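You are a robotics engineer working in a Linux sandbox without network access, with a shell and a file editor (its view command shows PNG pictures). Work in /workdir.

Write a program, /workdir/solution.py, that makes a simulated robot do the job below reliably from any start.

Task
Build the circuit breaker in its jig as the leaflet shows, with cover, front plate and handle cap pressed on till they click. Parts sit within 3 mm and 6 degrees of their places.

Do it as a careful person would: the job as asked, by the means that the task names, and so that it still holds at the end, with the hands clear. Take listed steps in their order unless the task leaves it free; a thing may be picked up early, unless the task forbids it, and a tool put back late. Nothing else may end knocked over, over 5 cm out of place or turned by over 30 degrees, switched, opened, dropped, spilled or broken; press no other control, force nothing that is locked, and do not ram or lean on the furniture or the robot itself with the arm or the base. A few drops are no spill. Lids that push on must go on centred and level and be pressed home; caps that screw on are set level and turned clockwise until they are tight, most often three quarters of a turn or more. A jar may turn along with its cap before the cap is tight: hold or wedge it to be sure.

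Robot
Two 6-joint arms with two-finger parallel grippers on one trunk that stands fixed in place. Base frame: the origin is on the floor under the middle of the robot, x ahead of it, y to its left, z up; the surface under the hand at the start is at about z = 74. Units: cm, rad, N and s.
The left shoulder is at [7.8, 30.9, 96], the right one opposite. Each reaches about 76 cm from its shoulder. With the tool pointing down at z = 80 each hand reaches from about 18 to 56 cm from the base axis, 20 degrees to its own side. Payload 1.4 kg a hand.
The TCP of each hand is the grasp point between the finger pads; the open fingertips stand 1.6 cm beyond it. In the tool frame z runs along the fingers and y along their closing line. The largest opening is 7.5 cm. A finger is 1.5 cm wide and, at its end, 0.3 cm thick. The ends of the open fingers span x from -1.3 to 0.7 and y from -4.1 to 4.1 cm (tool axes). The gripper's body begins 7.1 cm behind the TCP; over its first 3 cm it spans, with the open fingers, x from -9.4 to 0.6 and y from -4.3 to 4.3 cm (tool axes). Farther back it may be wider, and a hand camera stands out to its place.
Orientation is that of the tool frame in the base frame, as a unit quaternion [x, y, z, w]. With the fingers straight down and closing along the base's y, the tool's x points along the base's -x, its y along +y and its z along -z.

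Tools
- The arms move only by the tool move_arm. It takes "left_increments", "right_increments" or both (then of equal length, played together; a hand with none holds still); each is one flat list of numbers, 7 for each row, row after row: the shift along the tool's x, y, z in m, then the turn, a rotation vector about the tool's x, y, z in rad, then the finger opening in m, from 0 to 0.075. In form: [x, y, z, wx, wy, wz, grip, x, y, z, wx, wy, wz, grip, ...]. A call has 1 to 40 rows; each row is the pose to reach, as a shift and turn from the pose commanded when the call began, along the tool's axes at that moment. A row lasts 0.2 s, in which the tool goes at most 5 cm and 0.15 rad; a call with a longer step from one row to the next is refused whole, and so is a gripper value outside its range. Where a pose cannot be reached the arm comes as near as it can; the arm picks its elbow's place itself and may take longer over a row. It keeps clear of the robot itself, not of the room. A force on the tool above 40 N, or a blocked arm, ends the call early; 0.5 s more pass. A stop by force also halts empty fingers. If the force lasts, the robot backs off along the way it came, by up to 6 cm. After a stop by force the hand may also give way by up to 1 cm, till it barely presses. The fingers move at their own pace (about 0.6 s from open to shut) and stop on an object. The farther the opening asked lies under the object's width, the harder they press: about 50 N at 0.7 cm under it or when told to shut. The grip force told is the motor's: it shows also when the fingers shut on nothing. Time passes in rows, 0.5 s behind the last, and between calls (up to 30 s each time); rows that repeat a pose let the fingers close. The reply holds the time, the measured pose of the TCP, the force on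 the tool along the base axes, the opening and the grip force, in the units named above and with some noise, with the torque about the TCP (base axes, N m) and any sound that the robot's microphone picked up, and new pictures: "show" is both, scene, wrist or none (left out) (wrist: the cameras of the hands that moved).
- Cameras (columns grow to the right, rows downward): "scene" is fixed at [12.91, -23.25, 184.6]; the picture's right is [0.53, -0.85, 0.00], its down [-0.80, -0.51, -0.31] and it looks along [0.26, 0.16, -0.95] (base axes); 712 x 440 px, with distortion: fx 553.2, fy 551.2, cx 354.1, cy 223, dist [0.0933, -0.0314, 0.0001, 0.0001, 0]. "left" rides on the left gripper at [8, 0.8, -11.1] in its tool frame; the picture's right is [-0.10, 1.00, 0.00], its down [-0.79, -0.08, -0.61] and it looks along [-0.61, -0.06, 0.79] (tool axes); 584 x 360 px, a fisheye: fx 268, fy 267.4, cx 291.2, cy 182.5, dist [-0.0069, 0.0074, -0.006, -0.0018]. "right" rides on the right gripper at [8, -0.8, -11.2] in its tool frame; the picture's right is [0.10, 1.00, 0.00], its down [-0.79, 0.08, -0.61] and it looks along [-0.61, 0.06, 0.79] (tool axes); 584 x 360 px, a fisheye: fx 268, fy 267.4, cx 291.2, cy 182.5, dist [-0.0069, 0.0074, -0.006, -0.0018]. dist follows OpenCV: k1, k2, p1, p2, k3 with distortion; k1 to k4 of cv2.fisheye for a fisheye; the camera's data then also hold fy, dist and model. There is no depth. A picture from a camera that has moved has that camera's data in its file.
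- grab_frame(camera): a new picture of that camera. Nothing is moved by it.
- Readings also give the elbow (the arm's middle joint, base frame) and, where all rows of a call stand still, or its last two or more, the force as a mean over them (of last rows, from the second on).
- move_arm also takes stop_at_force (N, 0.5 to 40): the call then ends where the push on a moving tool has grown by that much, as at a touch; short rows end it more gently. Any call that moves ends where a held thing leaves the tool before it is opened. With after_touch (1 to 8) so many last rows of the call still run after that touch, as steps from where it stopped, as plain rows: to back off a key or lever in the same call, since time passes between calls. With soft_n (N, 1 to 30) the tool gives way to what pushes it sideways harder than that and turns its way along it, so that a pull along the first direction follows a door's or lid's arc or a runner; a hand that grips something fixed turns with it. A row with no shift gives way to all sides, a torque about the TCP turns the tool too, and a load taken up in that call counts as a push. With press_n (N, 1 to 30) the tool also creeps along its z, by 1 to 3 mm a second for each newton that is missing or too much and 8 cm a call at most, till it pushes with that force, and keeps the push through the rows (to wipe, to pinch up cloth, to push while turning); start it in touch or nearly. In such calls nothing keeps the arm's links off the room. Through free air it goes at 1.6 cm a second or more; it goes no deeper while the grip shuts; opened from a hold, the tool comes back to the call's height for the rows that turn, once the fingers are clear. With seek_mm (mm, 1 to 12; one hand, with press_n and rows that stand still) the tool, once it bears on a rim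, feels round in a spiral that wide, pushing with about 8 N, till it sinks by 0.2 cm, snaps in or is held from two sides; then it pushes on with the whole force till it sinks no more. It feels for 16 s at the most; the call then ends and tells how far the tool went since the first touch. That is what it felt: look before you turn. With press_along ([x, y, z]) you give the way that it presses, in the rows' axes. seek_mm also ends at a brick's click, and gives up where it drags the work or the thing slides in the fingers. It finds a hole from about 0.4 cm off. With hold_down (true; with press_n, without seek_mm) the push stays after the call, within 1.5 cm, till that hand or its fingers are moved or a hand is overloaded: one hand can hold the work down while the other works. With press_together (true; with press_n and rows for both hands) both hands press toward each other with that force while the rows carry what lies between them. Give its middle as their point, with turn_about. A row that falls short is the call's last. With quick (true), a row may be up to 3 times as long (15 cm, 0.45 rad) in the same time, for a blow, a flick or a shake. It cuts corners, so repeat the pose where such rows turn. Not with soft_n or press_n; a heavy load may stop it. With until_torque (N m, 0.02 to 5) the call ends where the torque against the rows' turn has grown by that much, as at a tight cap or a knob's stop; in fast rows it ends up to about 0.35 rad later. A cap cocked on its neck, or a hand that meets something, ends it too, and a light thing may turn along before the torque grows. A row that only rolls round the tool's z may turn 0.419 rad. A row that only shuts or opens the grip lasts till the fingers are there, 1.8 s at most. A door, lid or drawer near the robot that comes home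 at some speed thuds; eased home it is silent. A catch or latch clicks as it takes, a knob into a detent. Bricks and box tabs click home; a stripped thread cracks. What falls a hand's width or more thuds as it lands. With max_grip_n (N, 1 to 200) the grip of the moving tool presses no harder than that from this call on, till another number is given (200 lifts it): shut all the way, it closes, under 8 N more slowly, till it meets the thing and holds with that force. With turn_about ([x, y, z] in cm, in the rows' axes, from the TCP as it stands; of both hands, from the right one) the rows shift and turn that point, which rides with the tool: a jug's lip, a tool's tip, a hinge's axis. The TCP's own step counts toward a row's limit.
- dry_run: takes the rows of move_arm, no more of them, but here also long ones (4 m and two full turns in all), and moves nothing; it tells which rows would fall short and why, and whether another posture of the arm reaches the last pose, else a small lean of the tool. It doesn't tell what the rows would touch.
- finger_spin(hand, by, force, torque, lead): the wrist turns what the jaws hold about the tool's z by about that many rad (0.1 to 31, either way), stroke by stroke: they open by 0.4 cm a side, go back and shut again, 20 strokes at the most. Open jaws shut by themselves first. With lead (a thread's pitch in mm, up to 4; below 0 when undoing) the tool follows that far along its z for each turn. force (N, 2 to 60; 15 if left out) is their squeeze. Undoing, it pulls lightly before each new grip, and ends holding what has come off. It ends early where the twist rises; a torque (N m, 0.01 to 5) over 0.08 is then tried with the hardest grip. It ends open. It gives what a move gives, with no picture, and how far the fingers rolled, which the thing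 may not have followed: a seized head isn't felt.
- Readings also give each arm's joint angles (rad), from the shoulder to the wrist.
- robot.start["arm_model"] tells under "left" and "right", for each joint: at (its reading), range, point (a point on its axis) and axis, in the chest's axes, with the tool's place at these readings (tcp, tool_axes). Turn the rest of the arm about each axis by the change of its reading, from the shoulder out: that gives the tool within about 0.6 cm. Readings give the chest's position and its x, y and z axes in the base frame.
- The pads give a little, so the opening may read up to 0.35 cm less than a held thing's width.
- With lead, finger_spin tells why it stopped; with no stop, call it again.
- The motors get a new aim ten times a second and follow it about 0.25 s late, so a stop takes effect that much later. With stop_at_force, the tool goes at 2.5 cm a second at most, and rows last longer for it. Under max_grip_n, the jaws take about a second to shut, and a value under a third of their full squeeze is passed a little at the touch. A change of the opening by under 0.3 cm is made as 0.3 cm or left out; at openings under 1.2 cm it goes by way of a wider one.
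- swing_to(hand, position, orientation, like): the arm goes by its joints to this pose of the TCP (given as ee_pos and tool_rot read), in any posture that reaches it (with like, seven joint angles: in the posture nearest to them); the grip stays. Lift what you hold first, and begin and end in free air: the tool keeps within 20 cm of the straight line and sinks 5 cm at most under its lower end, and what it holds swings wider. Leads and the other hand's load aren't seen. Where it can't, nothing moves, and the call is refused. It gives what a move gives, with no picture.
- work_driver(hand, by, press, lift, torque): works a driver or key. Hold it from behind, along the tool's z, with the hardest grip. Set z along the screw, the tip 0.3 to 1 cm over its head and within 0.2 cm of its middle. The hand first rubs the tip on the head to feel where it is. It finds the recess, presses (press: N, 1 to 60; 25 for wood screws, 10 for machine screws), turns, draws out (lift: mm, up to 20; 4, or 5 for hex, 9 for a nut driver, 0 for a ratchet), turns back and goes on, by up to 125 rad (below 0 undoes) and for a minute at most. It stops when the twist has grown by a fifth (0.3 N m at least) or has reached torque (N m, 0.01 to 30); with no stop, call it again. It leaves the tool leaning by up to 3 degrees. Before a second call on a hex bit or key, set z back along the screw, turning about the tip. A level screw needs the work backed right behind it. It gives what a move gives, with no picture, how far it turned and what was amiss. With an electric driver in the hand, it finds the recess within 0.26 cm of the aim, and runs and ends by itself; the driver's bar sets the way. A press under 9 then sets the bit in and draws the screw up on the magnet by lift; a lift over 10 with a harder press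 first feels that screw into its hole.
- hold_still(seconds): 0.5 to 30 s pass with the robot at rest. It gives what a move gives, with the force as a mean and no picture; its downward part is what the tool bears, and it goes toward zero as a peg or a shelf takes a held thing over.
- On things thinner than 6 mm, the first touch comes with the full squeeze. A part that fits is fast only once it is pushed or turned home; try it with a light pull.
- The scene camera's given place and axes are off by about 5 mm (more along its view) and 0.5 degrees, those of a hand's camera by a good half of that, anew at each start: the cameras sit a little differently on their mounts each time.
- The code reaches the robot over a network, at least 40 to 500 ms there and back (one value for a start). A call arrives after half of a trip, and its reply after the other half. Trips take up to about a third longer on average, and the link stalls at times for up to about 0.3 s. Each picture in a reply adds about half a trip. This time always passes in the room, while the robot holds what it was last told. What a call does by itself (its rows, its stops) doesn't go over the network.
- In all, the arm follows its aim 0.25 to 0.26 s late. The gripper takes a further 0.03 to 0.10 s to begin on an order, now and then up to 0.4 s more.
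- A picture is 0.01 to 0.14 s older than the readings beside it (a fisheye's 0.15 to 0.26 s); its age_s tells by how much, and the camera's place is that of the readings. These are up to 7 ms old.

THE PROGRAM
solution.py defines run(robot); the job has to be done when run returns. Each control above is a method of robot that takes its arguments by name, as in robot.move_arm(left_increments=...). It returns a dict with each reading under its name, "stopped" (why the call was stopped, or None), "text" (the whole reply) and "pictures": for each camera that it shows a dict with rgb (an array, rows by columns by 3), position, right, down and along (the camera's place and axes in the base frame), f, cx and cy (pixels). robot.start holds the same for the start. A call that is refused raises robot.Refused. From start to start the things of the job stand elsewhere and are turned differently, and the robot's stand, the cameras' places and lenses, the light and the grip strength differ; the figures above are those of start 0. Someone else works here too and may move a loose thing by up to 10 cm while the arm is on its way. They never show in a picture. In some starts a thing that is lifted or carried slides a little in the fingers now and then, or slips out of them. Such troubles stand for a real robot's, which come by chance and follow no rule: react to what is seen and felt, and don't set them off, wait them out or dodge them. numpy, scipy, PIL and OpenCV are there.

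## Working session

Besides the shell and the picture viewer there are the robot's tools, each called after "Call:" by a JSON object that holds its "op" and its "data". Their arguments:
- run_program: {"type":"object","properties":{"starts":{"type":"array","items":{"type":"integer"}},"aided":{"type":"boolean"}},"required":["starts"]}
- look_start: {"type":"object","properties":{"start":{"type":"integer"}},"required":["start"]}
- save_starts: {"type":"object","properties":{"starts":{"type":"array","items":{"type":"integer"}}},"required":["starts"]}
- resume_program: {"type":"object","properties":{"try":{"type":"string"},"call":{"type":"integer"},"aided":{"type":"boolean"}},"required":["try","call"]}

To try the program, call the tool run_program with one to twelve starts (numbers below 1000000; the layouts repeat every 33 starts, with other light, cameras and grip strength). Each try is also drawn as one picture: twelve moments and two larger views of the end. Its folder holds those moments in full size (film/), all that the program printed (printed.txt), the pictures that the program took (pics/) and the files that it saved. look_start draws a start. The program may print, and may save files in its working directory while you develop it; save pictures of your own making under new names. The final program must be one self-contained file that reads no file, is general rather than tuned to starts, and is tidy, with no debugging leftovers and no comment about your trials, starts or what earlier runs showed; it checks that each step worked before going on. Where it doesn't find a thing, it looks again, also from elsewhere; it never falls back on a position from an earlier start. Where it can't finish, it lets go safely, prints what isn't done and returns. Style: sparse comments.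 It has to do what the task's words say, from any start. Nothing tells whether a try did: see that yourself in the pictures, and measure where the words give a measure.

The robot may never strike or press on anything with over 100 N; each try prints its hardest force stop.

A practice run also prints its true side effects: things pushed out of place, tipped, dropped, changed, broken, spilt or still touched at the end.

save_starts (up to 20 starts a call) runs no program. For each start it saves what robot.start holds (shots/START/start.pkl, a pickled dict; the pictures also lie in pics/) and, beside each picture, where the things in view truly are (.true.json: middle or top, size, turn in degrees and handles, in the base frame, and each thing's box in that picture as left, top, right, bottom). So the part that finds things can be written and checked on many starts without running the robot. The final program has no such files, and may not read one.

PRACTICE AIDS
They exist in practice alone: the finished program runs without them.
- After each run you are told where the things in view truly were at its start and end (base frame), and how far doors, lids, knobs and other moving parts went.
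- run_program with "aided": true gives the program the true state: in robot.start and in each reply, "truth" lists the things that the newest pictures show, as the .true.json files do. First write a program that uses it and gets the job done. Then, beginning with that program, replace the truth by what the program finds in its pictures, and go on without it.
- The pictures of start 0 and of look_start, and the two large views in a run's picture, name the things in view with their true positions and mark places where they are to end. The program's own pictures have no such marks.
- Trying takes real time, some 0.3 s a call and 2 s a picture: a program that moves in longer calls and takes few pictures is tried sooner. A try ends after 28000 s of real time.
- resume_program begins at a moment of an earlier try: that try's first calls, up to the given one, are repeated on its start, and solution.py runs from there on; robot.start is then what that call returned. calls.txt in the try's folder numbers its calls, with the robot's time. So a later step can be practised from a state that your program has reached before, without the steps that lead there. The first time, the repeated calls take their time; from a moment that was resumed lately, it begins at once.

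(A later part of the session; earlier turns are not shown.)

```bash
cd /workdir && cat src/l_work.py
```

```text
# ---------------------------------------------------------------- taking and putting down

def stand_off(world, plan):
    arm, tool, relief = plan.arm, plan.thing.place @ plan.grasp, world.relief()
    arm.grip = plan.opening
    top = shifted(tool, EZ * (relief.headroom(arm, tool) + 0.7))
    for back in (3, 1.5, 0):
        way = np.array([shifted(top, -tool[:3, 2] * s) for s in np.linspace(0, back, 4)])
        if arm.room(way).min() > 0 and relief.air(arm, way).min() > 0.5:
            break
    return way[-1]


def grab(world, plan):
    arm, thing = plan.arm, plan.thing
    tool, high = thing.place @ plan.grasp, np.inf
    for allowed in (0.3, 0.35, 0.5, 0.6):
        arm.stroke(tool, world.relief().headroom(arm, tool))
        off = untwist(inv(tool) @ arm.tool)  # dev
        say('   at', off[:3], np.degrees(off[3:]), arm.force)
        before, high = high, arm.tool[2, 3] - tool[2, 3]
        down = high < max(0.7, before - 0.25) and norm(arm.learn(0.7, 0.7)) < allowed
        if down or high > max(0.7, before - 0.25):
            break
    if not down:
        raise Trouble('the fingers do not get down round the %s' % thing.kind.name, thing.middle)
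    if plan.grasps is PINCHES:
        arm.lower(shifted(tool, -EZ), 1)
    arm.set_grip(0)
    say('   grip %.2f of %.2f' % (arm.opening, plan.width))
    leans = thing.kind is not BARRIER and abs((thing.place @ plan.shut)[2, 1]) > 0.15
    if not max(plan.width - 0.4, plan.width / 3) < arm.opening < (plan.opening - 0.15 if leans else plan.span + 0.3):
        arm.release(plan.opening)
        raise Trouble('the fingers missed the %s' % thing.kind.name, thing.middle)
    world.things.remove(thing)
    for other in filter(is_stray, world.things):
        other.astray |= norm(other.middle - thing.middle) < 8
    arm.held = Held(world, arm, thing, inv(plan.shut @ twist(untwist(inv(tool) @ arm.tool) * (1, 0, 1, 0, 1, 0))))
    crooked = arm.opening >= plan.span + 0.3
    arm.held.astray = crooked or thing.kind is BARRIER or isinstance(plan.grasps, Makeshifts) or has_toppled(thing)
    if crooked:
        raise Trouble('the %s is held by its corners' % thing.kind.name)


def fetch(world, plan, wary):
    arm, thing = plan.arm, plan.thing
    near = stand_off(world, plan)
    world.travel(arm, shifted(near, EZ * 2), plan.opening)
    arm.rehearse(near)
    if is_stray(thing) or type(plan.grasps) is Makeshifts:
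        return grab(world, plan)
    view = arm.picture()
    if not view.inside(view.pixels(thing.middle), 25).all():
        lower = shifted(thing.place @ plan.grasp, EZ * 5)
        arm.stroke(lower, world.relief().headroom(arm, lower))
        view = arm.picture()
    confirm(world, view, thing)
    signs = cap_signs(world, view, thing) if thing.kind is CAP else [0]
    if signs[0] < max(signs) - 0.4:
        thing.sure = False
        raise Trouble('the handle cap lies another way round')
    if wary and intruder(world, view, (thing.place @ plan.grasp)[:3, 3], 7, thing):
        raise Trouble('something stands next to the %s' % thing.kind.name, thing.middle)
    tight = plan.drop or thing.kind is BARRIER and plan.drop == 0
    lean = min(tilt(near @ DOWN) / 40, 1.1) ** 2 if tight else 0  # a leaning hand tends to take a part too deep
    plan.grasp = plan.grasp @ pose(EZ * -arm.overshoot * lean)
    grab(world, plan)
    arm.overshoot = np.clip(arm.overshoot + 0.6 * lean * (inv(plan.shut) - arm.held.place)[2, 3], 0, 0.45)


def hand_over(world, plan):
    """Each hand comes in from its own side; the one that gives keeps still till the other has hold."""
    giver, onward, taker = plan.arm, plan.onward, plan.onward.arm
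    offered, away = plan.goal @ inv(giver.held.place), retreat(giver)
    waiting = shifted(plan.goal @ onward.grasp, EZ * 6 - away)
    world.travel(giver, shifted(offered, away))
    world.drive(taker, waiting, onward.opening)
    giver.slide(offered)
    onward.thing = Thing(BARRIER, giver.tool @ giver.held.place)
    world.things.append(onward.thing)
    try:
        near = stand_off(world, onward)
        taker.slide(near)
        taker.rehearse(near)
        grab(world, onward)
    except Trouble as trouble:
        world.things.remove(onward.thing)
        taker.slide(shifted(taker.tool, EZ * 3))
        taker.slide(waiting)
        raise Trouble(str(trouble))
    giver.release(giver.opening + 1.6)
    giver.slide(giver.tool @ pose(EZ * -5), 1.5)
    giver.slide(shifted(giver.tool, away))


def let_go(world, arm, place, host=None):
    """Opens the fingers as wide as there is room for and takes the hand up. Gives the part and the pose that it was let go at."""
    held, relief = arm.held, world.relief()
    arm.relax()
    tool = arm.tool
    least = np.clip(relief.gap(tool, held.width + 0.4), 0.05, 0.35) - 0.05
    spreads = list(itertools.takewhile(lambda s: relief.gap(tool, held.width + s + 0.4) > least, np.arange(0.3, 2, 0.2)))
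    thing = Thing(held.kind, place, host, True)
    thing.home = True if not host or held.kind.clicks and arm.clicked else None
    world.things.append(thing)
    arm.release(held.width + max(spreads + [0.6]))
    arm.slide(shifted(arm.tool, EZ * (world.relief().headroom(arm, arm.tool) + 1)), 1.2)
    return thing, tool


def put_down(world, arm, goal, wary):
    held, kind = arm.held, arm.held.kind
    tool = goal @ inv(held.place)
    near = shifted(tool, EZ * (world.relief().headroom(arm, tool) + 2.5))
    world.travel(arm, shifted(near, EZ * 2))
    arm.rehearse(near)
    view = arm.picture()
    held.slid(world, view)
    middle = apply(goal, kind.shape.centre)
    if wary and intruder(world, view, middle, kind.shape.radius + 3):
        raise Trouble('the spot for the %s is not free' % kind.name, middle)
    tool = goal @ inv(held.place)
    if arm.room(tool) < -0.1 or world.relief().gap(tool, held.width) < -0.3:
        tool = shifted(near, -EZ * (apply(near @ held.place, kind.shape.points)[:, 2].min() - TABLE))
    arm.stroke(shifted(tool, -EZ * 0.6), near[2, 3] - tool[2, 3] - 1)
    say('   down', (arm.tool @ held.place - goal)[:3, 3], arm.force)
    if arm.tool[2, 3] > tool[2, 3] + (1.6 if held.astray else 0.7):
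        raise Trouble('the spot for the %s is not free' % kind.name, middle)
    thing, _ = let_go(world, arm, flattened(kind, arm.tool @ held.place))
    thing.astray = held.astray


def set_aside(world, arm):
    """Puts what the hand holds on a free spot of the table."""
    kind, relief, now = arm.held.kind, world.relief(), arm.tool @ arm.held.place
    goals = np.array([shifted(turn(EZ, a), spot) @ pose(-apply(rest, kind.shape.centre) * (1, 1, 0)) @ rest
                      for rest in kind.rests for spot in free_spots(world, kind, relief) for a in range(0, 360, 15)])
    tools = goals @ inv(arm.held.place)
    cost = strain(arm, tools, 4) + np.linalg.norm(tools[:, :3, 3] - arm.tool[:3, 3], axis=1) / 30 + DICE.random(len(tools))
    cost += 9 * np.maximum(0.2 - relief.gap(tools, arm.opening + 1.5), 0) - 4 * goals[:, 2, :3] @ now[2, :3]
    put_down(world, arm, goals[np.argmin(cost)], False)


# ---------------------------------------------------------------- fitting a part in

class Doubt:
    """How far a part may truly be from where it is believed to be, narrowed down by where it comes to rest."""

    SPOTS = np.array(list(itertools.product(np.arange(-0.48, 0.5, 0.04), repeat=2)))

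    def __init__(self, sight, vague):
        self.errors = (DICE.standard_t(4, (3000, 3)) * 0.05 + DICE.standard_t(3, (3000, 1)) * 0.1 * sight) * vague
        self.short, self.weights = 0.4 * DICE.random(3000) ** 4, np.ones(3000)

    def passing(self, xy, play, blur):
        off = np.abs(xy[..., None, :] + self.errors[:, :2])
        return 0.9 / (1 + np.exp(np.minimum((off - play) / blur, 30))).prod(-1)

    def aim(self, gates):
        return self.SPOTS[np.argmax(self.passing(self.SPOTS, gates[:, 1:].min(0), 0.03) @ self.weights)]

    def through(self, rest, gates, lowest, highest):
        """Takes in where the part came to rest; gives the chance that it has passed these guides."""
        z, free, held_up = rest[2] + self.errors[:, 2], 1, 0.003
        for level, *play in gates:
            passes = self.passing(rest[:2], play, 0.02)
            held_up, free = held_up + free * (1 - passes) * np.exp(-0.5 * ((z - level) / 0.1) ** 2), free * passes
        down = free * np.exp(-0.5 * ((z - np.clip(z, lowest, highest + self.short)) / 0.1) ** 2)
        self.weights, chance = self.weights * (held_up + down), self.weights @ down
        return chance / self.weights.sum()


def peck(arm, seat, top, levels, depth):
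    """Lowers the held part over its seat from level to level, till it is held up. Gives where it has got to each time."""
    levels = np.hstack([levels[0]] + [np.linspace(a, b, int((a - b) / (depth + 0.3)) + 2)[1:] for a, b in zip(levels, levels[1:])])
    stops = []
    for k, z in enumerate(levels):
        tool = shifted(seat @ inv(arm.held.place), EZ * z)
        if k:
            arm.lower(tool, levels[k - 1] - z)
        else:
            arm.stroke(tool, top - z)
            arm.learn(0.3)
        off = untwist(inv(seat) @ arm.tool @ arm.held.place)
        say('   peck', off[:3], np.degrees(off[3:]), '%.2f' % z, arm.force, arm.clicked)
        stops.append(off[:3])
        if off[2] > z + 0.56 * depth:
            break
    return stops


def feel_in(world, plan):
    """Brings the held part down into its seat, a little aside each time that it comes to rest on a rim."""
    arm, held, kind, relief = plan.arm, plan.arm.held, plan.thing.kind, world.relief()
    seat, doubt, lag, blocked, arm.clicked = world.jig.place @ plan.goal, None, np.zeros(3), 0, False
    tool = seat @ inv(held.place)
    top = max(relief.headroom(arm, tool), kind.gates[0, 0] + 0.6)
    edge_on = kind is BARRIER or abs(tool[0, :3] @ held.sight) > 0.74
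    world.travel(arm, shifted(tool, EZ * (top + 2.3)))
    arm.rehearse(shifted(tool, EZ * (top + 0.3)))
    depth = np.clip(arm.give(seat[:3, 3], 2.5), 0.9, 1.7)

    def hover():
        arm.slide(shifted(arm.tool, EZ * (max(top + 1.5, 5.5) - (arm.tool @ held.place - seat)[2, 3])), 1.5)

    for attempt in range(24):
        moved = not doubt
        if kind is BARRIER:
            hover()
        if attempt % 3 == 1 or not doubt:
            view = arm.picture()
            seen = find_seat(world, view, kind, plan.goal)
            seat = seat @ twist(untwist(inv(seat) @ seen) / 2) if doubt else seen
            moved |= held.slid(world, view)
        if edge_on and moved and kind is not BARRIER:
            hover()
        if edge_on and moved or kind is BARRIER:
            side = side_view(world, arm, plan.goal)
            moved |= bool(side) and measure_held(world, arm, side, plan.goal, seat, 0 if moved else 0.2)
        if moved:
            tool = world.jig.place @ plan.goal @ inv(held.place)
            doubt = Doubt(held.deep * held.sight @ held.place[:3, :3], held.vague)
            drop = max(0.1 - relief.holding(tool, held.width), 0)
            if drop > max(kind.drop + 0.3, kind.gates[-1, 0] / 2) or arm.room(tool) < -0.1:
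                raise Trouble('the %s sits badly in the fingers' % kind.name)
            top = max(relief.headroom(arm, tool), kind.gates[0, 0] + 0.6)
            floor = drop - 0.3 if drop > 0.3 else -depth
            gates = kind.gates[kind.gates[:, 0] > min(floor + 0.25, kind.gates[0, 0] - 0.01)]
        aim, levels = np.r_[doubt.aim(gates), 0] - lag, sorted({max(z - depth, floor) for z in (*gates[:, 0], 0)}, reverse=True)
        if kind is BARRIER:  # it gives in the fingers: what tells is where it was before the touch, and whether it got far
            stops = peck(arm, seat @ pose(aim), top, [gates[0, 0] + 0.25] + levels, depth)
            miss, blocked = np.r_[stops[0][:2], gates[0, 0] * (stops[-1][2] > 1)], blocked + (len(stops) == 1)
            if blocked > 2:
                break
        else:
            miss = peck(arm, seat @ pose(aim), top, levels, depth)[-1]
        chance = doubt.through(aim + miss, gates, -9 if drop else 0, max(drop, 0.3 * kind.clicks))
        lag += 0.25 * (np.clip(miss, -0.15, 0.15) - lag) * (1, 1, 0)
        say('   aim', aim[:2], 'through %.2f drop %.2f' % (chance, drop))
        if chance > max(0.9 - 0.1 * attempt, 0.5) or arm.clicked and kind.clicks:
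            return
    raise Trouble('the %s does not go in' % kind.name)


def push(world, arm, tool, width, forces):
    """Presses with the fingertips on the top of a part, over where they held it."""
    opening, back = arm.grip, arm.tool
    arm.set_grip(width - 1.1)
    arm.stroke(shifted(tool, -EZ * (world.relief().gap(tool, arm.grip) + 0.4)), 2.4)
    arm.press(apply(arm.tool, (0.1, 0, 1.6)), forces)
    arm.slide(back, 1.2)
    arm.set_grip(opening)


def take_back(world, plan, thing, place, grasp):
    """Takes hold again of a part that lies askew in its seat."""
    again = copy.copy(plan)
    again.thing, again.opening, again.grasp, again.shut = thing, plan.arm.grip, grasp, grasp
    seat, thing.local = thing.local, place
    try:
        grab(world, again)
    finally:
        thing.local = seat


def settle(world, plan, thing, tool, fussy):
    """Sees to it that a part which was let go at that pose is home."""
    arm, kind, back, opening = plan.arm, thing.kind, plan.arm.tool, plan.arm.grip
    for pushes in range(3):
        home, place = sits(world, arm, thing)
        if home and not kind.clicks:
            thing.local = place
            return
        say('   DOES NOT SIT')
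        off = np.full(6, 9) if place is None else np.abs(untwist(inv(thing.local) @ place))
        if (off > (1.2, 1.2, 3, 0.3, 0.3, 0.3)).any():
            raise Trouble('the %s is not in its place' % kind.name)
        if norm(arm.tool - back) > 1:
            world.travel(arm, shifted(back, EZ * 2), opening)
            arm.slide(back)
        if pushes == 2 or off[:2].max() > 0.5:
            break
        push(world, arm, tool, plan.width, FIRM if kind.clicks else (8,))
        if kind.clicks and arm.clicked:
            return
    if fussy:
        take_back(world, plan, thing, place, inv(thing.place) @ tool)
        raise Trouble('the %s does not sit right' % kind.name)
    world.doubts.append('the %s may not be home' % kind.name)


def insert(world, plan, troubles):
    arm, held, kind, seat = plan.arm, plan.arm.held, plan.thing.kind, world.jig.place @ plan.goal
    try:
        feel_in(world, plan)
    except Trouble:
        if not arm.held and norm((arm.tool @ held.place - seat)[:2, 3]) < 4:
            world.things.append(Thing(kind, plan.goal, world.jig, True))
            world.things[-1].home = None
        if arm.held and troubles > 1 and not world.occupant(COVER, COVER.seats[0]):
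            for thing in [t for t in world.things if t.host is world.jig]:  # one of them may be in its way
                thing.home = None
        raise
    if kind.clicks and not arm.clicked:
        arm.press(apply(arm.tool @ held.place, kind.shape.centre), FIRM)
        if not arm.clicked and norm((arm.tool @ held.place - seat)[:3, 3]) > 0.8:
            raise Trouble('the %s does not click' % kind.name)
    say('   end', untwist(inv(seat) @ arm.tool @ held.place)[:3])
    thing, tool = let_go(world, arm, plan.goal, world.jig)
    if not thing.home:
        settle(world, plan, thing, tool, troubles < 6)
        thing.home = True


def empty_hands(world):
    for arm in world.arms:
        if arm.held:
            set_aside(world, arm)


def next_move(world, kind, seat):
    things = [t for t in world.all(kind) if t.host is not world.jig]
    if not things:
        look_everywhere(world, kind)
        raise Trouble('no %s is to be seen' % kind.name)
    for thing in things:
        if thing.astray:
            examine_stray(world, thing)
        if not thing.sure:
            examine(world, thing)
    plan = plan_move(world, things, seat)
    if np.isinf(plan.cost):
        raise Trouble('the %s cannot be taken hold of where it lies' % kind.name, things[0].middle)
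    return plan


def carry_out(world, plan, troubles):
    """Does what is left to do of a plan."""
    if not any(arm.held for arm in world.arms):
        fetch(world, plan, troubles < 2)
    if plan.onward and plan.arm.held:
        hand_over(world, plan)
    plan = plan.onward or plan
    if plan.drop is None:
        put_down(world, plan.arm, plan.goal, troubles < 2)
    else:
        insert(world, plan, troubles)
        if plan.thing.kind in ORDER[:ORDER.index(COVER)]:
            check_neighbours(world, plan.arm)


def put_right(world, troubles):
    """Looks after the parts in the jig that may not be home, and takes out one that is not. Gives that move."""
    for thing in [t for t in world.things if t.home is None]:
        recheck(world, thing)
    for thing in [t for t in world.things if not t.home] + [t for t in world.loose() if t.kind is not BARRIER and overlap(t, world.jig)]:
        if thing.astray:
            examine_stray(world, thing)
        plan = cheapest(relay(world, thing, rest=rest) for rest in {0, rest_of(thing.kind, thing.place)})
        plan.cost += 9 * (troubles > 2 and troubles % 2)
        if plan.cost > 9:
            plan = cheapest([plan, relay(world, thing, rest=None)])
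        if np.isinf(plan.cost):
            world.things.remove(thing)
            raise Trouble('the %s lies askew in the jig, out of reach of the fingers' % thing.kind.name, thing.middle)
        thing.home = None if thing.host else True
        return plan


def advance(world):
    """Brings the next part to its seat, by way of other spots on the table where need be."""
    troubles, spot, plan, left, kind = 0, None, None, len(open_steps(world)), open_steps(world)[0][0]
    for _ in range(26):
        try:
            if spot is not None:
                look_again(world, spot, kind)
                spot = None
            mark(world, troubles)
            if not any(arm.held and arm.held.kind is BARRIER and arm.held.troubles < 2 for arm in world.arms):
                plan = None
                empty_hands(world)
                world.solve(1)
                plan = put_right(world, troubles)
                if not plan and len(open_steps(world)) < left:
                    return
                plan = plan or next_move(world, *open_steps(world)[0])
            say(plan.thing.kind.name, (plan.onward or plan).goal[:3, 3], describe(world, plan))
            carry_out(world, plan, troubles)
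        except Trouble as trouble:
            say('TROUBLE', trouble)
            troubles, spot = troubles + 1, trouble.spot
            if troubles > 11:
                raise
            if plan:
                plan.shun()
            for arm in world.arms:
                if arm.held:
                    arm.held.troubles += 1
    raise Trouble('a part cannot be brought to its place')


def clear_away(world):
    for _ in range(4):
        try:
            empty_hands(world)
            for arm in world.arms:
                world.park(arm)
            return
        except Trouble as trouble:
            print('While clearing away:', trouble)


def open_steps(world):
    return [(kind, seat) for kind in ORDER for seat in kind.seats if not world.all(JIG) or not world.occupant(kind, seat)]


def run(robot):
    world = World(robot)
    try:
        take_stock(world)
        while open_steps(world):
            advance(world)
    except Trouble as trouble:
        print('Stopped: %s. Not fitted: %s.' % (trouble, ', '.join(kind.name for kind, _ in open_steps(world))))
    clear_away(world)
    if world.doubts:
        print('Not sure: %s.' % '; '.join(world.doubts))
    elif not open_steps(world):
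        print('The circuit breaker is built.')
```

```bash
cd /workdir && cat src/f_arm.py
```

```text
# ---------------------------------------------------------------- an arm

SLIDING = np.array([5, 12, 4, 5, 5, 6]) / 1000  # how far a moving joint trails its command
DOWNWARD = np.array([-1, 1, 1, -1, -1, -1])  # the way that each joint turns at the end of a downward stroke
LEAD, RUN_UP = SLIDING * DOWNWARD, np.array([25, 25, 30, 40, 25, 25]) / 1000 * DOWNWARD
STIFFNESS = np.array([80, 80, 80, 10, 10, 10])  # N m a rad
OPEN, FIRM = 7.5, (20, 29, 36)


class Arm:
    """One arm. Its errors: joint offsets (6), sag (4), place of its base (6) and of its camera (6)."""

    def __init__(self, robot, side):
        self.robot, self.side, self.chain = robot, side, Chain(robot.start, side)
        self.errors, self.trim, self.overshoot, self.grip = np.zeros(22), np.zeros(3), 0.15, OPEN
        self.held, self.latest, self.clicked, self.arrived, self.last_held = None, None, False, True, np.eye(4)
        self.note(robot.start)
        self.command = self.reading
        self.told_mount = self.mount = inv(self.reading) @ View(robot.start['pictures'][side]).told

    def note(self, reply):
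        self.reading = pose(reply[self.side + '_ee_pos'], Rotation.from_quat(reply[self.side + '_tool_rot']).as_matrix())
        self.q, self.opening = self.chain.inverse(self.reading), reply[self.side + '_opening']
        self.force, self.squeeze = np.array(reply[self.side + '_wrist_force']), reply[self.side + '_finger_force']
        if self.held:
            self.last_held = self.tool @ self.held.place

    def stand(self, errors):
        return pose(self.chain.base) @ twist(errors[10:16]) @ pose(-self.chain.base)

    def true(self, q, errors=None, loads=None):
        errors = self.errors if errors is None else errors
        loads = self.chain.loads(q) if loads is None else loads
        return self.stand(errors) @ self.chain.forward(q + errors[:6] + loads * np.r_[0, errors[6:10], 0])

    def aim(self, t):
        """The joint readings at which the tool truly is at t."""
        q = bent = self.chain.inverse(inv(self.stand(self.errors)) @ t) - self.errors[:6]
        for _ in range(2):
            q = bent - self.chain.loads(q) * np.r_[0, self.errors[6:10], 0]
        return q

    def room(self, t):
        return self.chain.room(self.aim(t))

    @property
    def tool(self):
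        return self.true(self.q)

    @property
    def eye(self):
        return twist(self.errors[16:]) @ self.mount

    def picture(self):
        view = View(self.robot.grab_frame(camera=self.side)['pictures'][self.side])
        view.arm, view.opening, view.held, view.beside = self, self.opening, self.held, []
        view.q = self.chain.inverse(view.told @ inv(self.told_mount))
        self.locate(view)
        self.latest = view
        return view

    def locate(self, view):
        view.tool = self.true(view.q)
        view.place = view.tool @ self.eye

    def play(self, path, grip=None):
        """Commands these joint angles, one a row."""
        self.grip = self.grip if grip is None else float(np.clip(grip, 0, OPEN))
        path = np.vstack([self.chain.inverse(self.command), self.chain.within(path)])
        pieces = (self.lengths(path) / 4.3).astype(int) + 1
        poses = self.chain.forward(np.vstack([np.linspace(a, b, n + 1)[1:] for a, b, n in zip(path, path[1:], pieces)]))
        for part in np.array_split(poses, (len(poses) + 39) // 40):
            rows = np.c_[untwist(inv(self.command) @ part), np.full(len(part), self.grip)] / (100, 100, 100, 1, 1, 1, 100)
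            try:
                reply = self.robot.move_arm(**{self.side + '_increments': rows.ravel().tolist()})
            except self.robot.Refused as refusal:
                raise Trouble('a move was refused: %s' % refusal)
            self.note(reply)
            self.clicked |= any(sound in str(reply.get('heard')) for sound in ('snap', 'click'))
            if 'heard' in reply or reply['stopped']:  # dev
                say('   HEARD', reply.get('heard'), reply['stopped'])
            short = re.search(r'out of reach.*?row (\d+)', reply['text'])
            if short:  # dev
                say('   SHORT', reply['text'][short.start():][:150].split('\n')[0])
            self.command = part[int(short[1]) - 1 if short else -1]
            if reply['stopped']:
                self.command, self.trim = self.reading, np.zeros(3)
            self.arrived = not (short or reply['stopped'])
            if not self.arrived:
                break
        if self.held and (self.opening < self.held.width / 2 or 'left the tool' in str(reply['stopped'])):
            kind, self.held = self.held.kind, None
            raise Trouble('the %s slipped out of the fingers' % kind.name, self.tool[:3, 3])

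    def follow(self, path, speed, grip=None):
        """Runs along a path of joint readings, leading each joint by its friction."""
        lead, last, rows = np.zeros(6), self.q, []
        for q in self.timed(path, speed):
            moving = np.abs(q - last) > 0.0015
            lead, last = np.where(moving, np.sign(q - last) * SLIDING, lead), np.where(moving, q, last)
            rows.append(q + lead)
        self.play(np.array(rows + rows[-1:]), grip)

    def lengths(self, path):
        t = self.chain.forward(path)
        steps = untwist(inv(t[:-1]) @ t[1:])
        return np.maximum(np.linalg.norm(steps[:, :3], axis=1), np.linalg.norm(steps[:, 3:], axis=1) * 30)

    def timed(self, path, speed):
        """Rows along a finely given path, easing in and out; speed in cm a row."""
        along = np.r_[0, np.cumsum(self.lengths(path) + 1e-9)]
        count = int(along[-1] / speed) + 1
        pace = np.r_[0.3, 0.65, np.ones(count - 1), 0.65, 0.3] if count > 1 else np.ones(1)
        marks = np.cumsum(pace) / pace.sum() * along[-1]
        return np.stack([np.interp(marks, along, joint) for joint in path.T], 1)

    def line(self, a, b):
        shift, swing = b[:3, 3] - a[:3, 3], rotvec(b[:3, :3] @ a[:3, :3].T)
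        shares = np.linspace(0, 1, int(norm(shift) + 20 * norm(swing)) + 2)
        return self.aim(np.array([pose(a[:3, 3] + s * shift, rot(s * swing) @ a[:3, :3]) for s in shares]))

    def slide(self, t, speed=2.0):
        self.follow(self.line(self.tool, t), speed)

    def descent(self, t, length):
        return self.aim(np.array([shifted(t, EZ * h) for h in np.r_[np.linspace(length, 0, int(length / 0.4) + 2), 0]]))

    def stroke(self, t, length):
        """Comes down to a pose from that far above it, each joint from the same side every time."""
        down = self.descent(t, length)
        up = self.line(self.tool, shifted(self.tool, EZ * max(t[2, 3] + length - self.tool[2, 3], 0)))
        way = self.timed(np.vstack([up, np.linspace(up[-1], down[0] - RUN_UP, 20)]), 1.8)
        self.play(np.vstack([way, down[0] - np.outer((1, 0.65, 0.3), RUN_UP), down]) + LEAD)

    def lower(self, t, length):
        self.play(self.descent(t, length)[1:] + LEAD)

    def learn(self, across, down=0.0):
        """Takes shares of how far the last stroke has missed as an error in what is believed to be commanded."""
        meant = self.chain.forward(self.chain.inverse(self.command) - LEAD)
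        miss = np.clip(self.reading[:3, 3] - meant[:3, 3], (-1.2, -1.2, -0.45), 1.2)
        if self.arrived:
            trim = np.clip(self.trim + miss * (across, across, down), -0.8, 0.8)
            self.command = shifted(self.command, trim - self.trim) @ pose(r=rot(untwist(inv(meant) @ self.reading)[3:] * down / 4))
            self.trim = trim
        return miss

    def rehearse(self, t):
        for _ in range(3):
            self.stroke(t, 1.2)
            miss, self.trim = self.learn(0.7, 0.9), np.zeros(3)
            say('   rehearsed', miss)
            if norm(miss[:2]) < 0.35 and abs(miss[2]) < 0.44:
                break

    def levers(self, point):
        """The torque of each joint for each newton that the hand pushes down with at a point."""
        q = self.q + self.errors[:6]
        pivots = np.vstack([self.chain.base, self.chain.joints(q)])[[0, 1, 2, 3, 4, 4]]
        return (self.chain.axes(q) * np.cross(apply(inv(self.stand(self.errors)), point) - pivots, -EZ)).sum(1) / 100

    def give(self, point, force):
        """How far the arm yields at a point to such a push."""
        return 100 * force * (self.levers(point) ** 2 / STIFFNESS).sum()

    def press(self, point, forces):
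        """Pushes straight down at a point, harder each time till it clicks: each joint's spring is loaded with its share."""
        start, levers, load, gain = self.q + LEAD, self.levers(point), 3, 1
        for force in forces:
            self.play(start + np.outer(np.r_[np.linspace(load, force * gain, 7), [force * gain] * 3], levers / STIFFNESS))
            say('   pressed', force, self.force, self.clicked)
            if self.clicked:
                break
            load, gain = force * gain, np.clip(gain * force / max(norm(self.force), 1), 0.7, 1.3)
        self.relax()

    def relax(self):
        path = np.array([self.chain.inverse(self.command), self.q])
        self.play(np.linspace(*path, int(self.lengths(path)[0] / 2.5) + 2)[1:])

        for _ in range(3):
            self.play(np.tile(self.chain.inverse(self.command), (2, 1)), opening)
            if self.arrived:
                break

    def release(self, opening):
        """Opens the fingers, but does not leave them wedged between other things. With no room at all they come up bit by bit."""
        self.held, shut = None, self.opening
        for _ in range(4):
            self.set_grip(opening)
            if self.opening > self.grip - 0.08:
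                return
            say('   WEDGED', self.opening, self.grip)
            self.set_grip(max(self.opening - 0.3, (self.opening + shut) / 2 + 0.03))
            if self.squeeze < 2:
                return
            self.slide(shifted(self.tool, EZ * 0.4), 0.5)
```

```bash
cd /workdir && grep -n "toggle" runs/045_start186/say.txt | cut -c1-160 | head -20
```

```text
278:278    examine toggle mechanism [11.53 10.1 ]
279:278 toggle mechanism [-0.28  0.    1.31] togg [42. 16.] Ly30/30=2.6
363:330 TROUBLE the toggle mechanism does not go in
369:339 toggle mechanism [-0.28  0.    1.31] togg [48.  6.] Ry20/20d0.0=1.7
```

```bash
cd /workdir && sed -n 279,370p runs/045_start186/say.txt | cut -c1-170
```

```text
278 toggle mechanism [-0.28  0.    1.31] togg [42. 16.] Ly30/30=2.6
280    rehearsed [ 0.04 -0.05  0.15]
281    sight 0.48+0.65 [-0.14 -0.11  0.21] -0.6
281    solved [ 0.06 -0.04 -0.  ] [ 0.07 -0.03  0.  ]
282    at [0.17 0.08 0.08] [-0.01 -0.01  0.42] [-0.8  0.   1.8]
283    grip 2.91 of 2.96
284    held 0.55 [ 0.19  0.01 -0.27] [ 0.09 -0.16 -0.32] bias 0.21
286    rehearsed [-0.31  0.39 -0.45]
287    rehearsed [-0.02  0.15 -0.45]
288    rehearsed [-0.17  0.07 -0.45]
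289    jig 0.69 426 [-0.11 -0.07 -0.01] [ 0.07  0.02 -0.11]
289    still 0.85 of 0.85
292    jig 0.75 537 [-0.02  0.35 -0.12] [-0.   -0.03 -0.02]
292    side 0.68 [0.05 0.   0.12] [-0.   -0.05 -0.  ]
293    peck [ 0.18 -0.29  3.52] [-0.04 -0.03  0.01] 2.98 [-0.2 -1.   0.6] False
294    peck [ 0.25 -0.27  3.46] [ 0.19 -0.77  0.04] 2.20 [ 3.  -4.3  6.1] False
294    aim [-0. -0.] through 0.00 drop 0.16
295    jig 0.63 471 [-0.12  0.04 -0.09] [-0.19  0.26  0.  ]
295    still 0.76 of 0.76
296    peck [ 0.14 -0.19  3.75] [ 0.03 -0.04  0.18] 2.98 [ 0.  -0.1  0.6] False
296    aim [-0.04  0.04] through 0.00 drop 0.16
297    peck [ 0.03 -0.17  3.65] [-0.17  0.1   0.02] 2.98 [ 0.1 -0.8 -0.2] False
298    peck [ 0.07 -0.16  2.97] [-0.14  0.08 -0.09] 2.20 [ 0.9  0.1 -0.1] False
298    aim [-0.1   0.11] through 0.00 drop 0.16
299    peck [ 0.06 -0.16  3.73] [ 0.08 -0.04 -0.04] 2.98 [ 0.5 -0.7 -1. ] False
299    aim [-0.1   0.13] through 0.00 drop 0.16
300    jig 0.64 456 [-0.19 -0.   -0.06] [-0.06  0.2  -0.04]
300    still 0.77 of 0.77
301    peck [0.08 0.02 3.64] [-0.01  0.2  -0.17] 2.98 [ 1.  -0.8 -0.4] False
302    peck [ 0.07 -0.01  3.06] [-0.23  0.21 -0.23] 2.20 [ 0.5 -0.7 -0.4] False
302    aim [-0.1   0.14] through 0.00 drop 0.16
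303    peck [ 0.04 -0.08  3.76] [-0.17  0.08  0.02] 2.98 [1.6 0.  0.3] False
303    aim [-0.07  0.12] through 0.00 drop 0.16
304    peck [-0.02 -0.09  3.71] [-0.    0.2  -0.17] 2.98 [ 0.8 -0.2 -0.4] False
304    aim [-0.06  0.16] through 0.00 drop 0.16
305    jig 0.63 481 [-0.18  0.   -0.03] [-0.15  0.16 -0.09]
305    still 0.76 of 0.76
306    peck [ 0.08 -0.13  3.79] [-0.02  0.06  0.07] 2.98 [ 0.7  0.7 -0.2] False
306    aim [-0.04  0.28] through 0.00 drop 0.16
307    peck [ 0.   -0.12  3.86] [-0.09 -0.06 -0.08] 2.98 [ 0.  -1.1 -0.1] False
307    aim [-0.09  0.02] through 0.00 drop 0.16
308    peck [-0.02 -0.01  3.76] [-0.25  0.21  0.02] 2.98 [ 0.6 -0.9  0.2] False
308    aim [-0.08  0.3 ] through 0.00 drop 0.16
309    jig 0.64 487 [-0.19 -0.   -0.05] [-0.19  0.21 -0.11]
309    still 0.76 of 0.76
310    peck [-0.07 -0.09  3.78] [-0.09  0.06  0.06] 2.98 [-0.1  0.  -0.1] False
310    aim [-0.06  0.24] through 0.00 drop 0.16
311    peck [ 0.04 -0.14  3.76] [-0.42  0.04 -0.03] 2.98 [ 0.7  0.3 -0.8] False
311    aim [-0.04  0.04] through 0.00 drop 0.16
312    peck [-0.05  0.01  3.84] [-0.09  0.07  0.06] 2.98 [ 0.5 -0.9  0. ] False
312    aim [-0.05  0.26] through 0.00 drop 0.16
313    jig 0.66 477 [-0.2  -0.03 -0.03] [-0.2   0.19 -0.16]
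313    still 0.76 of 0.76
314    peck [-0.05  0.02  3.79] [-0.18  0.03  0.06] 2.98 [ 2.2 -2.6  0.1] False
314    aim [-0.03  0.11] through 0.00 drop 0.16
315    peck [-0.04  0.01  3.75] [-0.06  0.03  0.09] 2.98 [-0.4 -0.8 -0.3] False
315    aim [-0.02  0.05] through 0.00 drop 0.16
316    peck [ 0.01 -0.08  3.76] [-0.48  0.05 -0.13] 2.98 [ 0.4 -0.2 -0.1] False
316    aim [-0.02 -0.05] through 0.00 drop 0.16
317    jig 0.65 459 [-0.18 -0.02 -0.05] [-0.13  0.2  -0.12]
317    still 0.75 of 0.75
318    peck [-0.02 -0.05  3.67] [-0.17  0.07 -0.05] 2.98 [ 0.9 -0.5 -0.4] False
319    peck [ 0.02 -0.1   2.94] [-0.18  0.03 -0.05] 2.20 [ 0.5 -1.4  0.4] False
319    aim [-0.03  0.24] through 0.00 drop 0.16
320    peck [-0.07  0.04  3.74] [-0.06  0.18 -0.02] 2.98 [ 0.4 -1.  -0.7] False
320    aim [-0.03  0.26] through 0.00 drop 0.16
321    peck [-0.01 -0.06  3.8 ] [-0.05  0.06 -0.02] 2.98 [ 0.6  0.6 -0.7] False
321    aim [-0.02  0.04] through 0.00 drop 0.16
322    jig 0.65 463 [-0.21 -0.02 -0.06] [-0.12  0.18 -0.1 ]
322    still 0.77 of 0.77
323    peck [0.05 0.06 3.65] [ 0.14 -0.07  0.02] 2.98 [ 0.2 -0.4 -0.3] False
324    peck [ 0.06 -0.1   3.03] [-0.07 -0.18 -0.04] 2.20 [ 0.7  0.  -0.7] False
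324    aim [-0.02  0.24] through 0.00 drop 0.16
325    peck [ 0.08 -0.12  3.7 ] [-0.13  0.06 -0.28] 2.98 [ 0.7 -0.6 -0.3] False
325    aim [-0.04  0.26] through 0.00 drop 0.16
326    peck [-0.08  0.01  3.68] [ 0.07  0.07 -0.11] 2.98 [-0.5  3.  -1.2] False
327    peck [ 0.03 -0.15  3.01] [-0.07 -0.08 -0.04] 2.20 [ 1.  -1.  -0.2] False
327    aim [-0.06  0.27] through 0.00 drop 0.16
328    jig 0.62 491 [-0.22  0.   -0.05] [-0.23  0.19 -0.1 ]
328    still 0.72 of 0.72
329    peck [-0.07 -0.07  3.76] [-0.02 -0.08 -0.04] 2.98 [ 0.3 -0.7  0.5] False
329    aim [-0.02  0.05] through 0.00 drop 0.16
330    peck [0.01 0.01 3.83] [0.05 0.07 0.1 ] 2.98 [ 0.6 -0.9  0. ] False
330    aim [-0.04  0.29] through 0.00 drop 0.16
330 TROUBLE the toggle mechanism does not go in
330 MARK 1
333    rehearsed [ 0.1  -0.07  0.82]
334    rehearsed [ 0.02 -0.12  0.06]
335    still 0.66 of 0.66
336    down [ 0.02 -0.12  0.02] [-1.2 -0.3  2.6]
339 toggle mechanism [-0.28  0.    1.31] togg [48.  6.] Ry20/20d0.0=1.7
342    rehearsed [0.18 0.01 0.22]
```

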